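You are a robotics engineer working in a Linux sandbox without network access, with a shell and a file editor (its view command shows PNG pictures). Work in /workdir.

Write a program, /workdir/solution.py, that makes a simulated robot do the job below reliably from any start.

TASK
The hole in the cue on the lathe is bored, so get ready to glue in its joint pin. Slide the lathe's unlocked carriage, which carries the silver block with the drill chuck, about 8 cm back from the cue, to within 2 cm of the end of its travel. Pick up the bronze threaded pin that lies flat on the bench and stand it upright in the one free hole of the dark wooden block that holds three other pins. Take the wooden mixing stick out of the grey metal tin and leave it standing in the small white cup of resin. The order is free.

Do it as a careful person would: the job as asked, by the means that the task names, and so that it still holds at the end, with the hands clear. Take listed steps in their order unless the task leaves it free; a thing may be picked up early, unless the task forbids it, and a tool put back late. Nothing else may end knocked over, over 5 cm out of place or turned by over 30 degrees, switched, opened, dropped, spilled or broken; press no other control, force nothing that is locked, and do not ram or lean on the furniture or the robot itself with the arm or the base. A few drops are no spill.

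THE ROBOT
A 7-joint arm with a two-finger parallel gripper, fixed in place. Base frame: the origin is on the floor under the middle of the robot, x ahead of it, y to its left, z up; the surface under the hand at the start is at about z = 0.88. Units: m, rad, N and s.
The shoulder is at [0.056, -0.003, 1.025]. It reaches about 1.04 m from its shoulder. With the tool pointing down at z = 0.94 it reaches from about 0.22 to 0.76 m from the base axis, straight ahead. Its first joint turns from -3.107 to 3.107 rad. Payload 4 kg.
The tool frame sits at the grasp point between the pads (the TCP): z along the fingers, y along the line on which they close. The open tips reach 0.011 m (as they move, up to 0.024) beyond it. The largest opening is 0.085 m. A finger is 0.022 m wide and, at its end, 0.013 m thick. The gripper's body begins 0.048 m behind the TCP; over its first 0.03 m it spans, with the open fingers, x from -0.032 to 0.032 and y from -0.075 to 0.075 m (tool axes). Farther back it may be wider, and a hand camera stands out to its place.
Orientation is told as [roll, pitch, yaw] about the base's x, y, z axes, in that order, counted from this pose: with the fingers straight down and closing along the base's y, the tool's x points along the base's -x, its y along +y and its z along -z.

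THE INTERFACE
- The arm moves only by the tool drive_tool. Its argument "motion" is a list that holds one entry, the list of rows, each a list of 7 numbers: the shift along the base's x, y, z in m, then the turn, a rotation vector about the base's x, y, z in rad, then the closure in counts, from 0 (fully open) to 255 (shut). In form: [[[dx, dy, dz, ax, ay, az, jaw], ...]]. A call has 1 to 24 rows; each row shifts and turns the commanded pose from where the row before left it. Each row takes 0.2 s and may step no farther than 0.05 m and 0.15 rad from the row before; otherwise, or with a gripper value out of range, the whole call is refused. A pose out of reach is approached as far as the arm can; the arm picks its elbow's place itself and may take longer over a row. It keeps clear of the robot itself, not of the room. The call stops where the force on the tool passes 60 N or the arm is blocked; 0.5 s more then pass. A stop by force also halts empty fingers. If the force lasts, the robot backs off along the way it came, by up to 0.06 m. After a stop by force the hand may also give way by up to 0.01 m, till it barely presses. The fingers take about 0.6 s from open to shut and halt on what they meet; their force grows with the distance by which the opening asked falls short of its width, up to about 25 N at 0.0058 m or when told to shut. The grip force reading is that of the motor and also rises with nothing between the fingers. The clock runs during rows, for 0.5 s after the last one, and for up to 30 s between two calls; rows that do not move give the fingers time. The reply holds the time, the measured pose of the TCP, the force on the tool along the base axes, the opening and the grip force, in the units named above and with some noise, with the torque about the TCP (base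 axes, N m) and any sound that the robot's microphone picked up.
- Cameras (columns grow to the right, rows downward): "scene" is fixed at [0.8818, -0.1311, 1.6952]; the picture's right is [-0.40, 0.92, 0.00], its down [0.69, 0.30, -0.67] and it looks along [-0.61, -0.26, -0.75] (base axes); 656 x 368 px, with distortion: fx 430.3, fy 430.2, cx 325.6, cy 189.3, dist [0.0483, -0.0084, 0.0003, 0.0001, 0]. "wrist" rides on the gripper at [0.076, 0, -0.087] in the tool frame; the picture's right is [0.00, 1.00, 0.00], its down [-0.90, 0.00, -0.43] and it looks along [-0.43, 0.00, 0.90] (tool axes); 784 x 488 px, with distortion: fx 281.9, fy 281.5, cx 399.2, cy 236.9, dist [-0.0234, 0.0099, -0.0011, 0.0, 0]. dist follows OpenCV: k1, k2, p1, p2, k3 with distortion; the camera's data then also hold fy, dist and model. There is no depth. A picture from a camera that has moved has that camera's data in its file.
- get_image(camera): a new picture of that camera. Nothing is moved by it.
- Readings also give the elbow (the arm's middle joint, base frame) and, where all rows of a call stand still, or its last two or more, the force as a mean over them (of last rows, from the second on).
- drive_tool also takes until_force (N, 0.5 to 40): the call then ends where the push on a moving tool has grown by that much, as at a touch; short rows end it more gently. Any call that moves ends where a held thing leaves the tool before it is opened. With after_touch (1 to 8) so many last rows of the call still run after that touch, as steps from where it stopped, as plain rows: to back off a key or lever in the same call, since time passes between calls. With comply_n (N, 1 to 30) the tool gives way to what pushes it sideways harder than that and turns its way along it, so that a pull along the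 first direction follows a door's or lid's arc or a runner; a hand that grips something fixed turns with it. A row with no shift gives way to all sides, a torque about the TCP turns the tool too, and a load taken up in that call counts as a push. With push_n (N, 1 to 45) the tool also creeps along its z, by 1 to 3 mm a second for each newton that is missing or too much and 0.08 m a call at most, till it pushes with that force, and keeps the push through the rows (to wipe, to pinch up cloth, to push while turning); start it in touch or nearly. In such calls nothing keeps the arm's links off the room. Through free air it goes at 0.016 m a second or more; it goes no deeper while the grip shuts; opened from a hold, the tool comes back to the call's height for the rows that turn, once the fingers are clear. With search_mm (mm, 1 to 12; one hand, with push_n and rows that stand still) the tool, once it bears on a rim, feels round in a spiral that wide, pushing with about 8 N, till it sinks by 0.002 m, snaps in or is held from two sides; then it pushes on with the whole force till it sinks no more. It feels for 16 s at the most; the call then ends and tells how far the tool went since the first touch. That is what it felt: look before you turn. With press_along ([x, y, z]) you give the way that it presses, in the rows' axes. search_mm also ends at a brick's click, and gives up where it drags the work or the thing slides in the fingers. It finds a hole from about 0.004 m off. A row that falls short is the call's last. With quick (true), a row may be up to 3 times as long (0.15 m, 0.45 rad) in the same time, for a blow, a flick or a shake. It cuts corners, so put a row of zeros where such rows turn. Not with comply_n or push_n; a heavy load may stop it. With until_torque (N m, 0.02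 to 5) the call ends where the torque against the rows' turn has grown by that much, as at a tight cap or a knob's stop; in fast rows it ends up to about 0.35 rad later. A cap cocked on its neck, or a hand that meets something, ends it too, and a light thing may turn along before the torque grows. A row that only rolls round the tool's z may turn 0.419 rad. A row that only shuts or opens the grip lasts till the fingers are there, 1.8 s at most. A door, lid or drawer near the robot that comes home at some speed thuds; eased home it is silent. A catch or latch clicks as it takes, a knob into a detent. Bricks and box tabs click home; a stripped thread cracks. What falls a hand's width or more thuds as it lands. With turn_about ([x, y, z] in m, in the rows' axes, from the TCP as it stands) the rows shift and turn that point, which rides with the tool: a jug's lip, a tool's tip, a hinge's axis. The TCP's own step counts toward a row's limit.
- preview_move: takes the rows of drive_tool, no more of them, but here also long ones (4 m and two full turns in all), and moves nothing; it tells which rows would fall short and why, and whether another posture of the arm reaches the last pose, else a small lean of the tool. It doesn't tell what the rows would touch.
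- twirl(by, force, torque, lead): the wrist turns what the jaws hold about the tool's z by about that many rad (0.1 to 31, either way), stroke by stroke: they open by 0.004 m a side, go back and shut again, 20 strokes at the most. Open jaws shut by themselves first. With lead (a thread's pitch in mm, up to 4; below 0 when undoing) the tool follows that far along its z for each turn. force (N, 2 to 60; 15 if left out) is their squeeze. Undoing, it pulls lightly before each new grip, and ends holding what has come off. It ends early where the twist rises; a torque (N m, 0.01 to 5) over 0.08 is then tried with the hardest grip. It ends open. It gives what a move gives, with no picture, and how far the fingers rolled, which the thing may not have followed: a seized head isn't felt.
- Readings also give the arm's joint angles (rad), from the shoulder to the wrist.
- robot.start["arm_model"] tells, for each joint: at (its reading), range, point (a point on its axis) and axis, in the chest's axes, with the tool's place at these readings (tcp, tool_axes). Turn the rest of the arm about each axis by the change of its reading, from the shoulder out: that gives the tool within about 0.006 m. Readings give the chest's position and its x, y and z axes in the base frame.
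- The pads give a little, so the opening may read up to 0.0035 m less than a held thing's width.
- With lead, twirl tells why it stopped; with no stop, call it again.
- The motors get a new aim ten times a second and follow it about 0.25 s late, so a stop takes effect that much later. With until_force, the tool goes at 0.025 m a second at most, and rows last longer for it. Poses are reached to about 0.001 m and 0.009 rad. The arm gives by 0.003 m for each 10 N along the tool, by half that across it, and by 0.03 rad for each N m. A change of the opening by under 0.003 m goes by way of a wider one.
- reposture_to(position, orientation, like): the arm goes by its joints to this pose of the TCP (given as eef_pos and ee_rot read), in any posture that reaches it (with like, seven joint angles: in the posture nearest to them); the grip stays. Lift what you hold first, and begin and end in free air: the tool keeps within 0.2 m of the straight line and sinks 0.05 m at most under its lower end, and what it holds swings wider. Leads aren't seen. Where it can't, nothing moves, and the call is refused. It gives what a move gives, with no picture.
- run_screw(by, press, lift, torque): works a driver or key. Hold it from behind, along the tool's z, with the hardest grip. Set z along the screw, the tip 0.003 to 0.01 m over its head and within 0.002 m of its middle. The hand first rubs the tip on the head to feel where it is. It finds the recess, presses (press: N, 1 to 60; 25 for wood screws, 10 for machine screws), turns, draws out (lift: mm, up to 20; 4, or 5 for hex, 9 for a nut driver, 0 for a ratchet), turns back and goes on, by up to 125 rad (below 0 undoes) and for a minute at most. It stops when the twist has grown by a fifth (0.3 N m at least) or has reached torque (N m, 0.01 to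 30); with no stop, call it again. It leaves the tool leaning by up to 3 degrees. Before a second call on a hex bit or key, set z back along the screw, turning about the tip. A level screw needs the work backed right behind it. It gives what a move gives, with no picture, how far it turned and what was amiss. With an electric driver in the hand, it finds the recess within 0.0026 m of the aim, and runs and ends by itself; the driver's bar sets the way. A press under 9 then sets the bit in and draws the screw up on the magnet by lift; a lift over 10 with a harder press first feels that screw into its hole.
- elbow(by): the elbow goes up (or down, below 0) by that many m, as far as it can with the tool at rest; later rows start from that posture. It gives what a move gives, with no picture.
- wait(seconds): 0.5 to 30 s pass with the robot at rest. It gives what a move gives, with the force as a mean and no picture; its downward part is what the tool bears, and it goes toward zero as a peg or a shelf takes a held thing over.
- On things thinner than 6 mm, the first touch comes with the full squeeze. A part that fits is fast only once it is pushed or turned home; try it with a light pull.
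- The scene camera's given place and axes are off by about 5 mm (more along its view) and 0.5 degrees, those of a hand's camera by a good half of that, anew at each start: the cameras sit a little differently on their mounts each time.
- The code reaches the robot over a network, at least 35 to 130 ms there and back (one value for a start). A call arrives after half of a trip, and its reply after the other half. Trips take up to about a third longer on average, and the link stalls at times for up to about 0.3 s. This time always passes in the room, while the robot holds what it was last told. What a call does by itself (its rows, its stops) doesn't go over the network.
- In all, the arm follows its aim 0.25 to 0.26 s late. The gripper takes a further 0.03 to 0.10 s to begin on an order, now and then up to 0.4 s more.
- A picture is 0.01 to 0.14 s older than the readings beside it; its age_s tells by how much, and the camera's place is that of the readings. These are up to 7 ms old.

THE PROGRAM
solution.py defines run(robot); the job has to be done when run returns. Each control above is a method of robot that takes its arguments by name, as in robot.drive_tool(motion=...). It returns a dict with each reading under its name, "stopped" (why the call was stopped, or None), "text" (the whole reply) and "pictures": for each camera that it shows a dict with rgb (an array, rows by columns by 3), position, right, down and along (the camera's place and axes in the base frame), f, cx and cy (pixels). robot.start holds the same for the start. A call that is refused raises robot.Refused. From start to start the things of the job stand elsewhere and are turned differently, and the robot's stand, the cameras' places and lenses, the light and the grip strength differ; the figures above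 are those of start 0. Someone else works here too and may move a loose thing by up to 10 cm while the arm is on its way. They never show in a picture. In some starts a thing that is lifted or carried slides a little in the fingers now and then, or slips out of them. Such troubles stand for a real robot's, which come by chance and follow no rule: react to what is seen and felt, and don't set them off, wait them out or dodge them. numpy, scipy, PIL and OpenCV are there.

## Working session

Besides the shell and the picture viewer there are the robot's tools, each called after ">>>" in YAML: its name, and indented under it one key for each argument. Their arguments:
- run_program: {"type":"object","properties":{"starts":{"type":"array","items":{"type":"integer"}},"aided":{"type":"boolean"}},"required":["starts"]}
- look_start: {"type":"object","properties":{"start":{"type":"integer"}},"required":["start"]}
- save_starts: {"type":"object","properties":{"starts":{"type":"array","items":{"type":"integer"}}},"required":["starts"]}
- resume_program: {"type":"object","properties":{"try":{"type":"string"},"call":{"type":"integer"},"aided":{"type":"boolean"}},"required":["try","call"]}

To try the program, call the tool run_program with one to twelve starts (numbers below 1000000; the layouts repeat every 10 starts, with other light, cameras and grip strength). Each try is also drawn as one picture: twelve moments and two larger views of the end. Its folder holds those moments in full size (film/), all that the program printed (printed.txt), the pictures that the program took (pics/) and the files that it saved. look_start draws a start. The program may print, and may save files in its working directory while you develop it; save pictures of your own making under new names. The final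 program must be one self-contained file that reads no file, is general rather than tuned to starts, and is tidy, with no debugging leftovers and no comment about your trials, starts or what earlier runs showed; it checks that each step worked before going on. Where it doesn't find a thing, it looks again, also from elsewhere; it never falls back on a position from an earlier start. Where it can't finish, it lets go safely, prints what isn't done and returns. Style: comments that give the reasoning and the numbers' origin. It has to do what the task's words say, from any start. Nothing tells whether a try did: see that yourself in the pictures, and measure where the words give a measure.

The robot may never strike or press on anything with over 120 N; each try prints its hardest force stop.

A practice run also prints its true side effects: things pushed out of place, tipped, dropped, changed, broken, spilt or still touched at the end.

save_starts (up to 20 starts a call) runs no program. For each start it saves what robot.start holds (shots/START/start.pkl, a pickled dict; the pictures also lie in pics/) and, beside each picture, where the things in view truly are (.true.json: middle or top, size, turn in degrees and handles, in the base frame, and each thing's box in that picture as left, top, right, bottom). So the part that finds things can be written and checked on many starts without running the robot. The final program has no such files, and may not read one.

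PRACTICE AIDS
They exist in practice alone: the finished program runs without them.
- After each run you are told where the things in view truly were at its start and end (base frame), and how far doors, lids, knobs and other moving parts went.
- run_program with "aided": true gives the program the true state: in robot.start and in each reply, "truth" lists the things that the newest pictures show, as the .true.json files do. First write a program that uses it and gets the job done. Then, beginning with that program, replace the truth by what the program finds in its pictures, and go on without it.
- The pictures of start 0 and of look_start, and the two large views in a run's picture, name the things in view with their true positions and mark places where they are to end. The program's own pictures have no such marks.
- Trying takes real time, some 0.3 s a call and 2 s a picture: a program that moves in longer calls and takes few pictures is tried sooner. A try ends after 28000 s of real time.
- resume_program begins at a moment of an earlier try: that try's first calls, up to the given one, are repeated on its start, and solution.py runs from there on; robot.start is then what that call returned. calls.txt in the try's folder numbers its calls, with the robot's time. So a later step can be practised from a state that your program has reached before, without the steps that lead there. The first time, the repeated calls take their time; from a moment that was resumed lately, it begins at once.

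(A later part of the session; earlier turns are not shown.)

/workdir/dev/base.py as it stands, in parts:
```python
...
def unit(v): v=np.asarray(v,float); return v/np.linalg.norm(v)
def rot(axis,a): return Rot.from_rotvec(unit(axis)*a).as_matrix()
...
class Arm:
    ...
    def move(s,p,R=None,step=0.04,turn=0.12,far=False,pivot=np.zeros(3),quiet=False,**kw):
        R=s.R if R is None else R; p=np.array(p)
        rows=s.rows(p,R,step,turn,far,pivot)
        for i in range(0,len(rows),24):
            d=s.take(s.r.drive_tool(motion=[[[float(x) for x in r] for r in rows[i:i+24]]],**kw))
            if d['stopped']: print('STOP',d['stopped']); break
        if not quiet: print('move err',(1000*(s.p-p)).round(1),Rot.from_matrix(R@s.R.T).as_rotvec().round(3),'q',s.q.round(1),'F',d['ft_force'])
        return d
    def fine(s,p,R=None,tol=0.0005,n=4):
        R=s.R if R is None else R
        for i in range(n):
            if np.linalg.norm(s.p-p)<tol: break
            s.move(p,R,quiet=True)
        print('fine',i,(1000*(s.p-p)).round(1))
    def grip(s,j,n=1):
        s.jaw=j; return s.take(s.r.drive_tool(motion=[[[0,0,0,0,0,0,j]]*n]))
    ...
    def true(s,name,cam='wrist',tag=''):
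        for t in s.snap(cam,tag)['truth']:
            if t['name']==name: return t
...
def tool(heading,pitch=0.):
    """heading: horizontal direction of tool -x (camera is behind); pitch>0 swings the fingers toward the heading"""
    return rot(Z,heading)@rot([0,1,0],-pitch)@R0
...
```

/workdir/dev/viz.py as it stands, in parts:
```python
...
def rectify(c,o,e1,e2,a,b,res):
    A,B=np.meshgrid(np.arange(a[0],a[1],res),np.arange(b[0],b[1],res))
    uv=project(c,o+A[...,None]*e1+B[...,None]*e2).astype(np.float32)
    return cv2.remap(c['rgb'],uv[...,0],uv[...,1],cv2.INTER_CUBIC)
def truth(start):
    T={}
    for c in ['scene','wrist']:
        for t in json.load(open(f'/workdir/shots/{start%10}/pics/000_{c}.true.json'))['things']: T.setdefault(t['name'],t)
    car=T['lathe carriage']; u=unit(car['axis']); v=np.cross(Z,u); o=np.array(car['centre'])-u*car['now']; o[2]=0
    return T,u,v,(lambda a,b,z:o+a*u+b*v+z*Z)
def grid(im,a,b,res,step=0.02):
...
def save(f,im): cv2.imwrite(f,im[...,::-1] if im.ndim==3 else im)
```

```bash
cd /workdir; head -16 runs/008*/printed.txt | cut -c1-220; python3 - <<'E'
import sys; sys.path.insert(0,'dev')
from viz import *
S=[s for s in pickle.load(open('runs/008_start9/shots.pkl','rb')) if s['cam']=='wrist']
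print([s['tag'] for s in S])
ims=[S[k]['pic']['rgb'][60:440,240:560] for k in (0,1,2,4,5,7,9,11,12,13)]
save('dev/m1.png',np.vstack([np.hstack(ims[:5]),np.hstack(ims[5:])]))
E
```

```text
move err [ 1.4  1.5 -1.6] [0. 0. 0.] q [ 0.2  0.1 -0.2  1.   0.   2.   2.8] F [-0.8, -0.3, -0.6]
move err [-2.5 -0.5  1.6] [-0.003 -0.001  0.004] q [ 0.8  0.5  0.4  1.2  0.1  1.  -0.5] F [-0.6, -0.6, 0.0]
    look ([0.732, 0.28, 0.953], 11, 90.0, [0.884, 1.022], array([  6.2,  -0.2, 185.6])) [[0.397, -0.07, 0.905], [0.71, 0.28, 0.915]] 0.0351 [0.6, -0.3, 0.0]
move err [0.6 2.7 0.9] [ 0.004 -0.004 -0.001] q [ 0.7  0.6  0.4  1.1  0.   1.  -0.5] F [-0.5, 0.4, -1.2]
    look ([0.732, 0.28, 0.953], 11, 90.0, [0.884, 1.022], array([-13.8,   2.3, 115. ])) [[0.397, -0.07, 0.905], [0.71, 0.28, 0.915]] 0.0351 [-0.6, -0.3, -0.2]
fine 3 [ 1.1 -0.7 -0.6]
    look ([0.732, 0.28, 0.953], 11, 90.0, [0.884, 1.022], array([-58.2,  -1.1,  75.5])) [[0.397, -0.07, 0.905], [0.71, 0.28, 0.915]] 0.0351 [0.2, -2.0, -0.1]
move err [-0.6  1.1 -0.8] [-0.     0.002 -0.001] q [ 0.7  0.7  0.4  1.  -0.   0.9 -0.4] F [0.3, -0.6, -0.1]
    at ([0.732, 0.28, 0.953], 11, 90.0, [0.884, 1.022], array([-31. ,   0.4,  46.1])) [[0.397, -0.07, 0.905], [0.71, 0.28, 0.915]] 0.0351 [0.0, -0.2, 0.3]
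    grip ([0.732, 0.28, 0.953], 11, 92.0, [0.884, 1.022], array([-30.9,   0.4,  46. ])) [[0.397, -0.07, 0.905], [0.71, 0.28, 0.915]] 0.0118 [-0.2, -0.3, -0.5]
move err [ 0.6 -2.2 -0.6] [ 0.    -0.001  0.   ] q [ 0.6  0.8  0.3  0.7 -0.   1.2 -0.4] F [0.4, 0.4, -0.3]
    out ([0.749, 0.279, 1.036], 11, 92.0, [0.967, 1.105], array([-31.1,  -0.3,  46.2])) [[0.397, -0.07, 0.905], [0.711, 0.28, 0.915]] 0.0118 [-0.5, 0.1, 0.0]
stick dir [0.0828 0.1924 0.9778] [ 0.3624  0.932  -0.    ]
move err [0.8 1.1 3.8] [-0.004 -0.    -0.004] q [-0.8  0.1 -0.2  1.7 -0.5  1.4  1.8] F [-0.3, 0.2, -0.4]
    over ([0.403, -0.055, 1.042], 12, 160.0, [0.973, 1.11], array([-30.7,  -0.5,  46.2])) [[0.397, -0.07, 0.905]] 0.0118 [-0.1, -0.3, 0.2]
fine 3 [-0.5  0.5  0. ]
['look', 'look', 'look', 'at', 'grip', 'out', 'over', 'over', 'down', 'touch', 'lean', 'open', 'away', 'end']
```

View /workdir/dev/m1.png

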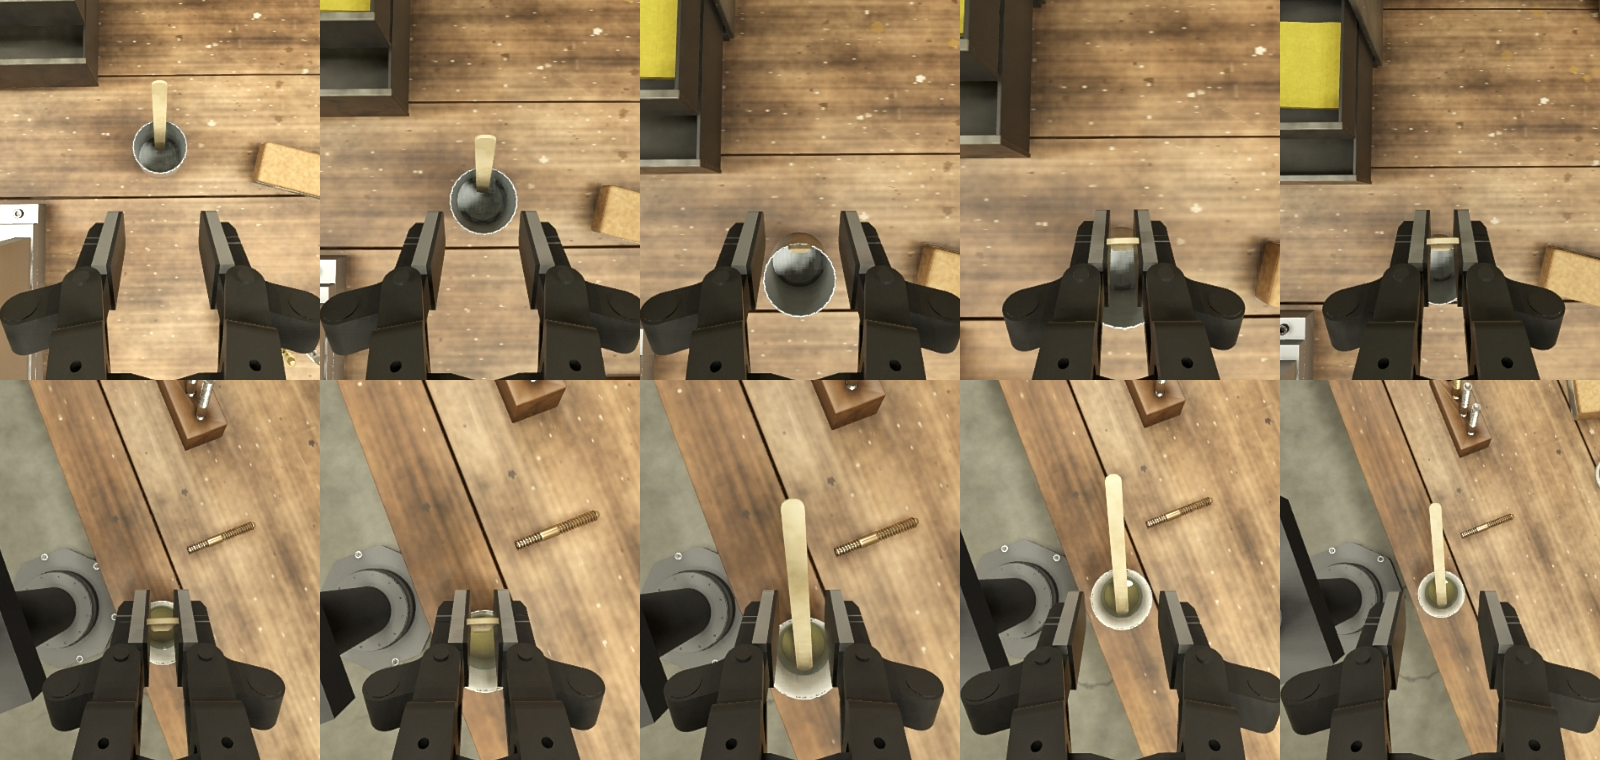

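```bash
cd /workdir; python3 - <<'E'
import sys; sys.path.insert(0,'dev')
from viz import *
S=[s for s in pickle.load(open('runs/006_start8/shots.pkl','rb')) if s['cam']=='wrist']
T,u,v,L=truth(8); ims=[]
def side(pic,C,a=(-0.04,0.04),b=(-0.075,0.015)):
    d=unit((C-pic['position'])*[1,1,0]); return grid(rectify(pic,C,np.cross(d,Z),-Z,a,b,0.0002),a,b,0.0002,0.01)
cup=np.array(T['mixing cup']['centre'])*[1,1,0]+0.88*Z
ims.append(side(S[2]['pic'],cup))
S=[s for s in pickle.load(open('runs/008_start9/shots.pkl','rb')) if s['cam']=='wrist']
T,u,v,L=truth(9); cup=np.array(T['mixing cup']['centre'])*[1,1,0]
a=(-0.04,0.04);b=(-0.045,0.045)
for z in (0.931,0.897): ims.append(grid(rectify(S[12]['pic'],cup+z*Z,v,u,a,b,0.0002),a,b,0.0002,0.01))
ims.append(grid(rectify(S[1]['pic'],L(-0.308,-0.191,0.95),v,u,a,b,0.0002),a,b,0.0002,0.01))
save('dev/m1.png',np.hstack([i[:450,:400] for i in ims]))
E
cat runs/008_start9/calls.txt | sed -n '36,46p' | tr '\n' ';'
```

```text
36 37.5 s wait;37 37.6 s get_image;38 39.5 s drive_tool;39 40.6 s wait;40 40.8 s get_image;41 43.0 s drive_tool;42 44.1 s wait;43 44.2 s get_image;44 45.7 s drive_tool;45 46.8 s wait;46 47.0 s get_image;
```

View /workdir/dev/m1.png

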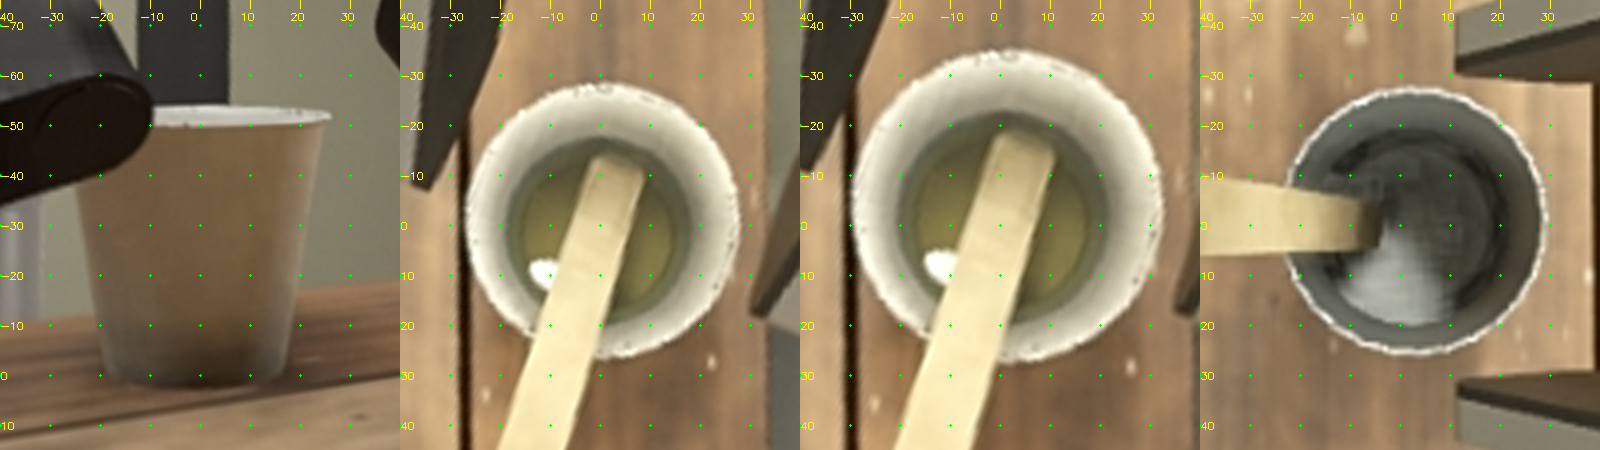

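```bash
cd /workdir
cat > dev/exp_stick.py <<'E'
def run(robot):
    A=Arm(robot); A.jaw=255
    cup=np.array([0.397,-0.07,0]); d=np.array([0.3624,0.932,0])
    def rel(tag):
        p=A.true('wooden mixing stick',tag=tag); b=[(t['centre'],t['tilt']) for t in A.shots[-1]['truth'] if t['name'] in('mixing cup',)]
        r=(np.array(p['centre'])-cup)@d; print('   ',tag,(p['centre'],p['tilt'],p['yaw'],p['foot_top_z']),'foot r',round((r-0.07*np.sin(np.radians(p['tilt'])))*1000,1),b,A.last['width'],A.last['ft_force'])
    sh=np.array([np.sin(np.radians(41)),0,-np.cos(np.radians(41))]); foot=np.array([-0.0307,0,0.0456])-0.07*sh
    R=rot(np.cross(Z,d),np.radians(LEAN)-np.arccos((A.R@sh)[2]))@A.R
    F=A.p+A.R@foot
    A.move(F+0.002*Z-R@foot,R,quiet=True); rel('tilt')
    A.move(cup+(F[2]+0.002)*Z+FOOT*d-R@foot,R,step=0.002,quiet=True); rel('wall')
    A.move(A.p-0.005*Z,step=0.001,until_force=1.2,quiet=True); rel('floor')
    A.grip(205); rel('open'); A.grip(170);rel('open')
    A.move(A.p-0.07*A.R[:,2],step=0.01,quiet=True); robot.wait(seconds=30); rel('end'); robot.wait(seconds=30); rel('end')
E
(cat dev/base.py; echo "LEAN=9;FOOT=0.015"; cat dev/exp_stick.py) > solution.py
```

```text
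(no output)
```

>>> resume_program:
  try: "008_start9"
  call: 42
  aided: true

```text
start 9: the program ran to its end; ended at 123 s after 22 calls; force stops 0; side effects: none; picture: runs/009_start9/film.png
truly, at the start (base frame, m): lathe carriage middle [0.519, 0.668, 0.966], slid to 0.08 (shut 0.0, open 0.11); bronze joint pin middle [0.488, -0.01, 0.885], turned 90.0 degrees; free hole of the pin block top [0.51, 0.189, 0.887], turned 0.0 degrees; wooden mixing stick middle [0.732, 0.28, 0.953], turned 90.0 degrees; mixing cup middle [0.397, -0.07, 0.905], turned 34.0 degrees; steel joint pin middle [0.51, 0.111, 0.926], turned 0.0 degrees; steel joint pin middle [0.51, 0.137, 0.926], turned 0.0 degrees; brass joint pin middle [0.51, 0.163, 0.926], turned 0.0 degrees; drilled pin block middle [0.51, 0.15, 0.894], turned 0.0 degrees
truly, at the end (base frame, m): lathe carriage middle [0.519, 0.668, 0.966], slid to 0.08 (shut 0.0, open 0.11); bronze joint pin middle [0.488, -0.01, 0.885], turned 90.0 degrees; free hole of the pin block top [0.51, 0.189, 0.887], turned 0.0 degrees; wooden mixing stick middle [0.407, -0.039, 0.941], turned 161.0 degrees; mixing cup middle [0.397, -0.069, 0.905], turned 34.0 degrees; steel joint pin middle [0.51, 0.111, 0.926], turned 0.0 degrees; steel joint pin middle [0.51, 0.137, 0.926], turned 0.0 degrees; brass joint pin middle [0.51, 0.163, 0.926], turned 0.0 degrees; drilled pin block middle [0.51, 0.15, 0.894], turned 0.0 degrees; felt buffing pad middle [0.68, -0.01, 0.902], turned 0.0 degrees; cork sanding block middle [0.69, 0.12, 0.893], turned 75.0 degrees; wax tin lid middle [0.79, -0.11, 0.905], turned 0.0 degrees; tin of cue wax middle [0.79, -0.11, 0.892], turned 0.0 degrees; paper towel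 middle [0.752, -0.261, 0.886]
truly, parts that move: lathe carriage slides from 0 (shut) to 110 (open) mm: 80 at the start, 80 to 80 on the way, 80 at the end; clamp jaw turns from -23 (shut) to 20 (open) degrees: -0.9 at the start, -0.9 to -0.9 on the way, -0.9 at the end; clamp jaw turns from -25 (shut) to 20 (open) degrees: -0.3 at the start, -0.3 to -0.3 on the way, -0.3 at the end; chest catch turns from 0 (shut) to 80 (open) degrees: 0 at the start, 0 to 0 on the way, 0 at the end; clamp jaw turns from -23 (shut) to 20 (open) degrees: -0.9 at the start, -0.9 to -0.9 on the way, -0.9 at the end
    tilt ([0.402, -0.053, 0.955], 9, 159.0, [0.886, 1.024]) foot r 6.7 [([0.397, -0.07, 0.905], 0)] 0.0119 [0.2, 0.4, 0.6]
    wall ([0.406, -0.045, 0.955], 9, 159.0, [0.886, 1.025]) foot r 15.6 [([0.397, -0.069, 0.905], 0)] 0.0119 [-0.1, 0.5, -0.2]
STOP stopped in row 5: the force on the tool changed by as much as was asked; the commanded pose now lies on the row's line, as far along as the tool got
    floor ([0.406, -0.046, 0.953], 9, 159.0, [0.884, 1.023]) foot r 14.7 [([0.397, -0.069, 0.905], 0)] 0.0119 [0.0, 0.6, 0.8]
    open ([0.407, -0.039, 0.941], 41, 161.0, [0.887, 0.995]) foot r -13.4 [([0.397, -0.069, 0.905], 0)] 0.017 [0.1, -1.1, -0.5]
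    open ([0.407, -0.039, 0.941], 41, 161.0, [0.887, 0.995]) foot r -13.4 [([0.397, -0.069, 0.905], 0)] 0.0287 [-0.4, -0.3, -0.2]
    end ([0.407, -0.039, 0.941], 41, 161.0, [0.887, 0.995]) foot r -13.4 [([0.397, -0.069, 0.905], 0)] 0.0287 [0.9, -0.6, -1.1]
    end ([0.407, -0.039, 0.941], 41, 161.0, [0.887, 0.995]) foot r -13.4 [([0.397, -0.069, 0.905], 0)] 0.0287 [0.2, 0.6, -0.4]
```

```bash
cd /workdir; cat > dev/exp_stick.py <<'E'
def run(robot):
    A=Arm(robot); A.jaw=255
    st={}
    def rel(tag,show=True):
        p=A.true('wooden mixing stick',tag=tag); b=[t for t in A.shots[-1]['truth'] if t['name'] in('mixing cup',)][0]
        cup=np.array(b['centre'])*[1,1,0]; C=np.array(p['centre']); y=np.radians(p['yaw']-90); d=np.array([np.cos(y),np.sin(y),0]); t=np.radians(p['tilt'])
        if (C-cup)@d<0: d=-d
        s=d*np.sin(t)+Z*np.cos(t); st.update(cup=cup,C=C,d=d,s=s,t=t)
        if show: print('   ',tag,p['tilt'],p['yaw'],p['foot_top_z'],'foot r',round((C-0.07*s-cup)@d*1000,1),'side',round((C-cup)@np.cross(Z,d)*1000,1),b['centre'],b['tilt'],A.last['width'])
    for lean,fr,back,flat in ((9,0.014,0.0003,0),(10,0.0135,0.0,0),(7,0.014,0.0003,1),(9,0.013,0.0005,1),(41,-0.0125,0.0005,0),(36,-0.011,0.001,0),(38,-0.010,0.001,0)):
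        print('VARIANT',lean,fr,back,flat)
        rel('',False)
        if A.last['width']>0.02:
            h=math.atan2(-st['d'][1],-st['d'][0]); R=tool(h,st['t']-np.radians(41))
            if flat: R=rot(np.cross(Z,st['d']),st['t'])@tool(h-np.pi/2,0)
            G=st['C']+0.05*st['s']-0.012*R[:,2]
            A.move(G-0.06*R[:,2],R,quiet=True); A.move(G,R,step=0.01,quiet=True); A.grip(255); rel('regrip')
        sh=st['s']@A.R; foot=(st['C']-0.07*st['s']-A.p)@A.R; d=st['d']; cup=st['cup']
        R=rot(np.cross(Z,d),np.radians(lean)-st['t'])@A.R
        A.move(cup+0.89*Z+0.5*fr*d-R@foot,R,quiet=True,pivot=foot,turn=0.05)
        A.fine(cup+0.888*Z+fr*d-R@foot,R)
        A.move(A.p-0.008*Z,step=0.001,until_force=1.2,quiet=True)
        if back: A.move(A.p+back*Z,quiet=True)
        rel('floor')
        for j in ((240,230,220,205) if flat else (205,)): A.grip(j)
        rel('open'); A.grip(170)
        A.move(A.p-0.06*A.R[:,2],step=0.01,quiet=True); robot.wait(seconds=10); rel('end')
E
cat dev/base.py dev/exp_stick.py > solution.py
```

```text
(no output)
```

>>> resume_program:
  try: "008_start9"
  call: 42
  aided: true

```text
start 9: the program ran to its end; ended at 283 s after 168 calls; force stops 0; side effects: none; picture: runs/010_start9/film.png
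truly, at the start (base frame, m): lathe carriage middle [0.519, 0.668, 0.966], slid to 0.08 (shut 0.0, open 0.11); bronze joint pin middle [0.488, -0.01, 0.885], turned 90.0 degrees; free hole of the pin block top [0.51, 0.189, 0.887], turned 0.0 degrees; wooden mixing stick middle [0.732, 0.28, 0.953], turned 90.0 degrees; mixing cup middle [0.397, -0.07, 0.905], turned 34.0 degrees; steel joint pin middle [0.51, 0.111, 0.926], turned 0.0 degrees; steel joint pin middle [0.51, 0.137, 0.926], turned 0.0 degrees; brass joint pin middle [0.51, 0.163, 0.926], turned 0.0 degrees; drilled pin block middle [0.51, 0.15, 0.894], turned 0.0 degrees
truly, at the end (base frame, m): lathe carriage middle [0.519, 0.668, 0.966], slid to 0.08 (shut 0.0, open 0.11); bronze joint pin middle [0.488, -0.01, 0.885], turned 90.0 degrees; free hole of the pin block top [0.51, 0.189, 0.887], turned 0.0 degrees; wooden mixing stick middle [0.403, -0.033, 0.94], turned 159.0 degrees; mixing cup middle [0.392, -0.06, 0.905], turned 28.0 degrees; steel joint pin middle [0.51, 0.111, 0.926], turned 0.0 degrees; steel joint pin middle [0.51, 0.137, 0.926], turned 0.0 degrees; brass joint pin middle [0.51, 0.163, 0.926], turned 0.0 degrees; drilled pin block middle [0.51, 0.15, 0.894], turned 0.0 degrees; felt buffing pad middle [0.68, -0.01, 0.902], turned 0.0 degrees; cork sanding block middle [0.69, 0.12, 0.893], turned 75.0 degrees; wax tin lid middle [0.79, -0.11, 0.905], turned 0.0 degrees; tin of cue wax middle [0.79, -0.11, 0.892], turned 0.0 degrees; tin of mixing sticks middle [0.711, 0.28, 0.915], turned 0.0 degrees
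truly, parts that move: lathe carriage slides from 0 (shut) to 110 (open) mm: 80 at the start, 80 to 80 on the way, 80 at the end
's line, as far along as the tool got
    floor 7 161.0 [0.884, 1.023] foot r 12.0 side -1.4 [0.397, -0.07, 0.905] 0 0.0019
    open 10 161.0 [0.884, 1.022] foot r 12.8 side -2.0 [0.397, -0.07, 0.905] 0 0.0166
    end 39 159.0 [0.886, 0.996] foot r -13.0 side 0.1 [0.397, -0.07, 0.905] 0 0.0279
VARIANT 9 0.013 0.0005 1
    regrip 39 159.0 [0.885, 0.996] foot r -14.3 side 0.7 [0.398, -0.068, 0.905] 0 0.002
fine 3 [ 0.   0.5 -0.4]
STOP stopped in row 6: the force on the tool changed by as much as was asked; the commanded pose now lies on the row's line, as far along as the tool got
    floor 9 159.0 [0.884, 1.023] foot r 11.5 side 0.1 [0.398, -0.068, 0.905] 0 0.002
    open 12 159.0 [0.884, 1.021] foot r 12.0 side 0.6 [0.398, -0.068, 0.905] 0 0.0171
    end 41 162.0 [0.887, 0.995] foot r -14.6 side 0.7 [0.398, -0.068, 0.905] 0 0.028
VARIANT 41 -0.0125 0.0005 0
    regrip 41 162.0 [0.887, 0.995] foot r -14.6 side 0.7 [0.397, -0.068, 0.905] 0 0.0122
fine 3 [ 0.5 -0.3 -0.5]
STOP stopped in row 3: the force on the tool changed by as much as was asked; the commanded pose now lies on the row's line, as far along as the tool got
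    floor 41 162.0 [0.885, 0.993] foot r -14.3 side -0.2 [0.398, -0.065, 0.906] 2 0.0122
    open 38 162.0 [0.884, 0.995] foot r -13.7 side 0.1 [0.398, -0.066, 0.905] 0 0.0167
    end 38 162.0 [0.884, 0.995] foot r -13.7 side 0.1 [0.398, -0.066, 0.905] 0 0.0289
VARIANT 36 -0.011 0.001 0
    regrip 38 162.0 [0.884, 0.995] foot r -13.7 side 0.1 [0.398, -0.066, 0.905] 0 0.012
fine 3 [0.1 0.7 0.1]
STOP stopped in row 5: the force on the tool changed by as much as was asked; the commanded pose now lies on the row's line, as far along as the tool got
    floor 36 162.0 [0.885, 0.999] foot r -12.1 side -2.1 [0.398, -0.064, 0.905] 0 0.012
    open 38 160.0 [0.884, 0.995] foot r -13.4 side 0.2 [0.398, -0.064, 0.905] 0 0.0168
    end 38 160.0 [0.884, 0.995] foot r -13.4 side 0.2 [0.398, -0.064, 0.905] 0 0.0291
VARIANT 38 -0.01 0.001 0
    regrip 39 162.0 [0.885, 0.995] foot r -13.4 side -3.7 [0.391, -0.063, 0.906] 2 0.012
fine 3 [ 0.3 -0.6 -0.3]
STOP stopped in row 5: the force on the tool changed by as much as was asked; the commanded pose now lies on the row's line, as far along as the tool got
    floor 38 162.0 [0.885, 0.996] foot r -12.4 side -0.5 [0.392, -0.06, 0.906] 1 0.012
    open 38 159.0 [0.884, 0.995] foot r -13.9 side -0.6 [0.392, -0.06, 0.905] 0 0.017
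    end 38 159.0 [0.884, 0.995] foot r -13.9 side -0.6 [0.392, -0.06, 0.905] 0 0.0287
```

```bash
cd /workdir; grep -v -e STOP -e fine runs/010*/printed.txt | cut -c1-120
```

```text
VARIANT 9 0.014 0.0003 0
    floor 8 159.0 [0.884, 1.023] foot r 12.2 side -1.2 [0.398, -0.068, 0.905] 0 0.0119
    open 40 159.0 [0.887, 0.995] foot r -14.0 side 0.1 [0.398, -0.068, 0.905] 0 0.0167
    end 40 159.0 [0.887, 0.995] foot r -14.0 side 0.1 [0.398, -0.068, 0.905] 0 0.0288
VARIANT 10 0.0135 0.0 0
    regrip 40 159.0 [0.887, 0.995] foot r -14.0 side 0.1 [0.398, -0.068, 0.905] 0 0.0119
    floor 10 159.0 [0.884, 1.022] foot r 12.5 side -0.2 [0.398, -0.067, 0.905] 0 0.0119
    open 41 161.0 [0.887, 0.995] foot r -14.3 side 0.3 [0.398, -0.067, 0.905] 0 0.017
    end 41 161.0 [0.887, 0.995] foot r -14.3 side 0.3 [0.398, -0.067, 0.905] 0 0.029
VARIANT 7 0.014 0.0003 1
    regrip 41 161.0 [0.889, 0.996] foot r -12.1 side 0.0 [0.397, -0.072, 0.906] 4 0.0019
    floor 7 161.0 [0.884, 1.023] foot r 12.0 side -1.4 [0.397, -0.07, 0.905] 0 0.0019
    open 10 161.0 [0.884, 1.022] foot r 12.8 side -2.0 [0.397, -0.07, 0.905] 0 0.0166
    end 39 159.0 [0.886, 0.996] foot r -13.0 side 0.1 [0.397, -0.07, 0.905] 0 0.0279
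VARIANT 9 0.013 0.0005 1
    regrip 39 159.0 [0.885, 0.996] foot r -14.3 side 0.7 [0.398, -0.068, 0.905] 0 0.002
    floor 9 159.0 [0.884, 1.023] foot r 11.5 side 0.1 [0.398, -0.068, 0.905] 0 0.002
    open 12 159.0 [0.884, 1.021] foot r 12.0 side 0.6 [0.398, -0.068, 0.905] 0 0.0171
    end 41 162.0 [0.887, 0.995] foot r -14.6 side 0.7 [0.398, -0.068, 0.905] 0 0.028
VARIANT 41 -0.0125 0.0005 0
    regrip 41 162.0 [0.887, 0.995] foot r -14.6 side 0.7 [0.397, -0.068, 0.905] 0 0.0122
    floor 41 162.0 [0.885, 0.993] foot r -14.3 side -0.2 [0.398, -0.065, 0.906] 2 0.0122
    open 38 162.0 [0.884, 0.995] foot r -13.7 side 0.1 [0.398, -0.066, 0.905] 0 0.0167
    end 38 162.0 [0.884, 0.995] foot r -13.7 side 0.1 [0.398, -0.066, 0.905] 0 0.0289
VARIANT 36 -0.011 0.001 0
    regrip 38 162.0 [0.884, 0.995] foot r -13.7 side 0.1 [0.398, -0.066, 0.905] 0 0.012
    floor 36 162.0 [0.885, 0.999] foot r -12.1 side -2.1 [0.398, -0.064, 0.905] 0 0.012
    open 38 160.0 [0.884, 0.995] foot r -13.4 side 0.2 [0.398, -0.064, 0.905] 0 0.0168
    end 38 160.0 [0.884, 0.995] foot r -13.4 side 0.2 [0.398, -0.064, 0.905] 0 0.0291
VARIANT 38 -0.01 0.001 0
    regrip 39 162.0 [0.885, 0.995] foot r -13.4 side -3.7 [0.391, -0.063, 0.906] 2 0.012
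    floor 38 162.0 [0.885, 0.996] foot r -12.4 side -0.5 [0.392, -0.06, 0.906] 1 0.012
    open 38 159.0 [0.884, 0.995] foot r -13.9 side -0.6 [0.392, -0.06, 0.905] 0 0.017
    end 38 159.0 [0.884, 0.995] foot r -13.9 side -0.6 [0.392, -0.06, 0.905] 0 0.0287
```

```bash
cd /workdir; ls; ls dev runs; cat dev/base.py; cat dev/viz.py; cat dev/mont.py
```

```text
dev
pics
runs
shots
solution.py
start0
dev:
all_scene_a.png
all_scene_b.png
all_wrist_a.png
all_wrist_b.png
base.py
exp_stick.py
kin.py
m1.png
m2.png
mont.py
t_cal.py
t_cal2.py
tab.py
tab2.py
viz.py
z.png

runs:
002_start6
003_start1
004_start2
005_start8
006_start8
007_start8
008_start9
009_start9
010_start9
import numpy as np, cv2, pickle, math
from scipy.spatial.transform import Rotation as Rot
np.set_printoptions(precision=4,suppress=True,linewidth=200)
R0=np.diag([-1.,1,-1]); Z=np.array([0,0,1.]); S0=np.array([0.06,0,1.0248])
def unit(v): v=np.asarray(v,float); return v/np.linalg.norm(v)
def rot(axis,a): return Rot.from_rotvec(unit(axis)*a).as_matrix()
def wrap(a): return (a+np.pi)%(2*np.pi)-np.pi
def heading(R): return math.atan2(-R[0,1],R[1,1])
def azim(p,R): w=p-0.31*R[:,2]-S0; return math.atan2(w[1],w[0])
class Arm:
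    def __init__(s,robot):
        s.r=robot; s.jaw=0; s.take(robot.start); s.shots=[]
    def take(s,d):
        s.last=d; s.p=np.array(d['eef_pos']); s.R=Rot.from_euler('xyz',d['ee_rot']).as_matrix()@R0; s.q=np.array(d['joint angles']); return d
    def rows(s,p,R,step,turn,far,pivot):
        h0,h1=heading(s.R),heading(R); dh=wrap(h1-h0)
        if far:
            want=wrap(h1-azim(p,R)-np.pi)-s.q[6]+wrap(azim(p,R)-azim(s.p,s.R)); dh=want+wrap(dh-want)
        T0=rot(Z,-h0)@s.R; dr=Rot.from_matrix(rot(Z,-h1)@R@T0.T).as_rotvec()
        a,b=s.p+s.R@pivot,p+R@pivot
        n=max(1,math.ceil(np.linalg.norm(p-s.p)/step),math.ceil(math.hypot(dh,np.linalg.norm(dr))/turn))
        out=[];pp,RR=s.p,s.R
        for t in np.arange(1,n+1)/n:
            Rt=rot(Z,h0+t*dh)@Rot.from_rotvec(t*dr).as_matrix()@T0; pt=a+t*(b-a)-Rt@pivot
            out.append([*(pt-pp),*Rot.from_matrix(Rt@RR.T).as_rotvec(),s.jaw]); pp,RR=pt,Rt
        return out
    def move(s,p,R=None,step=0.04,turn=0.12,far=False,pivot=np.zeros(3),quiet=False,**kw):
        R=s.R if R is None else R; p=np.array(p)
        rows=s.rows(p,R,step,turn,far,pivot)
        for i in range(0,len(rows),24):
            d=s.take(s.r.drive_tool(motion=[[[float(x) for x in r] for r in rows[i:i+24]]],**kw))
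            if d['stopped']: print('STOP',d['stopped']); break
        if not quiet: print('move err',(1000*(s.p-p)).round(1),Rot.from_matrix(R@s.R.T).as_rotvec().round(3),'q',s.q.round(1),'F',d['ft_force'])
        return d
    def fine(s,p,R=None,tol=0.0005,n=4):
        R=s.R if R is None else R
        for i in range(n):
            if np.linalg.norm(s.p-p)<tol: break
            s.move(p,R,quiet=True)
        print('fine',i,(1000*(s.p-p)).round(1))
    def grip(s,j,n=1):
        s.jaw=j; return s.take(s.r.drive_tool(motion=[[[0,0,0,0,0,0,j]]*n]))
    def snap(s,cam='wrist',tag=''):
        s.take(s.r.wait(seconds=0.5))
        d=s.r.get_image(camera=cam)
        pic=d['pictures'][cam]
        s.shots.append(dict(pic=pic,cam=cam,p=s.p.copy(),R=s.R.copy(),tag=tag,truth=d.get('truth'),width=s.last['width']))
        return d
    def true(s,name,cam='wrist',tag=''):
        for t in s.snap(cam,tag)['truth']:
            if t['name']==name: return t
    def save(s): pickle.dump(s.shots,open('shots.pkl','wb'))
def tool(heading,pitch=0.):
    """heading: horizontal direction of tool -x (camera is behind); pitch>0 swings the fingers toward the heading"""
    return rot(Z,heading)@rot([0,1,0],-pitch)@R0
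def bench(robot):
    T={t['name']:t for t in (robot.start['truth']['things'] if isinstance(robot.start['truth'],dict) else robot.start['truth'])}
    car=T['lathe carriage']; u=unit(car['axis']); v=np.cross(Z,u); o=np.array(car['centre'])-u*car['now']; o[2]=0
    return T,u,v,(lambda a,b,z:o+a*u+b*v+z*Z),math.atan2(u[1],u[0])
import sys; sys.path.insert(0,'/workdir/dev')
from base import *
import json
def camR(c): return np.array([c['right'],c['down'],c['along']],float)
def project(c,P):
    q=(np.asarray(P,float)-c['position'])@camR(c).T
    x=q[...,0]/q[...,2]; y=q[...,1]/q[...,2]; r2=x*x+y*y
    k1,k2,p1,p2,k3=c['dist']; s=1+r2*(k1+r2*(k2+r2*k3))
    return np.stack([c['f']*(x*s+2*p1*x*y+p2*(r2+2*x*x))+c['cx'],c['fy']*(y*s+p1*(r2+2*y*y)+2*p2*x*y)+c['cy']],-1)
def rectify(c,o,e1,e2,a,b,res):
    A,B=np.meshgrid(np.arange(a[0],a[1],res),np.arange(b[0],b[1],res))
    uv=project(c,o+A[...,None]*e1+B[...,None]*e2).astype(np.float32)
    return cv2.remap(c['rgb'],uv[...,0],uv[...,1],cv2.INTER_CUBIC)
def truth(start):
    T={}
    for c in ['scene','wrist']:
        for t in json.load(open(f'/workdir/shots/{start%10}/pics/000_{c}.true.json'))['things']: T.setdefault(t['name'],t)
    car=T['lathe carriage']; u=unit(car['axis']); v=np.cross(Z,u); o=np.array(car['centre'])-u*car['now']; o[2]=0
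    return T,u,v,(lambda a,b,z:o+a*u+b*v+z*Z)
def grid(im,a,b,res,step=0.02):
    im=im.copy()
    for x in np.arange(np.ceil(a[0]/step)*step,a[1],step):
        i=int(round((x-a[0])/res)); cv2.line(im,(i,0),(i,8),(255,255,0),1); cv2.putText(im,'%d'%round(x*1000),(i-10,20),0,0.35,(255,255,0),1)
        for y in np.arange(np.ceil(b[0]/step)*step,b[1],step):
            cv2.circle(im,(i,int(round((y-b[0])/res))),1,(0,255,0),-1)
    for y in np.arange(np.ceil(b[0]/step)*step,b[1],step):
        j=int(round((y-b[0])/res)); cv2.putText(im,'%d'%round(y*1000),(0,j+4),0,0.35,(255,255,0),1)
    return im
def save(f,im): cv2.imwrite(f,im[...,::-1] if im.ndim==3 else im)
import sys,cv2,numpy as np
out,cols,scale=sys.argv[1],int(sys.argv[2]),float(sys.argv[3]); fs=sys.argv[4:]
ims=[cv2.imread(f) for f in fs]
h=max(i.shape[0] for i in ims); w=max(i.shape[1] for i in ims)
ims=[cv2.copyMakeBorder(i,0,h-i.shape[0],0,w-i.shape[1],cv2.BORDER_CONSTANT) for i in ims]
for f,i in zip(fs,ims): cv2.putText(i,'/'.join(f.split('/')[-3:])[-36:],(4,16),0,0.55,(0,255,255),1,cv2.LINE_AA)
while len(ims)%cols: ims.append(np.zeros_like(ims[0]))
m=np.vstack([np.hstack(ims[i:i+cols]) for i in range(0,len(ims),cols)])
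cv2.imwrite(out,cv2.resize(m,None,fx=scale,fy=scale,interpolation=cv2.INTER_AREA if scale<1 else cv2.INTER_CUBIC))
```

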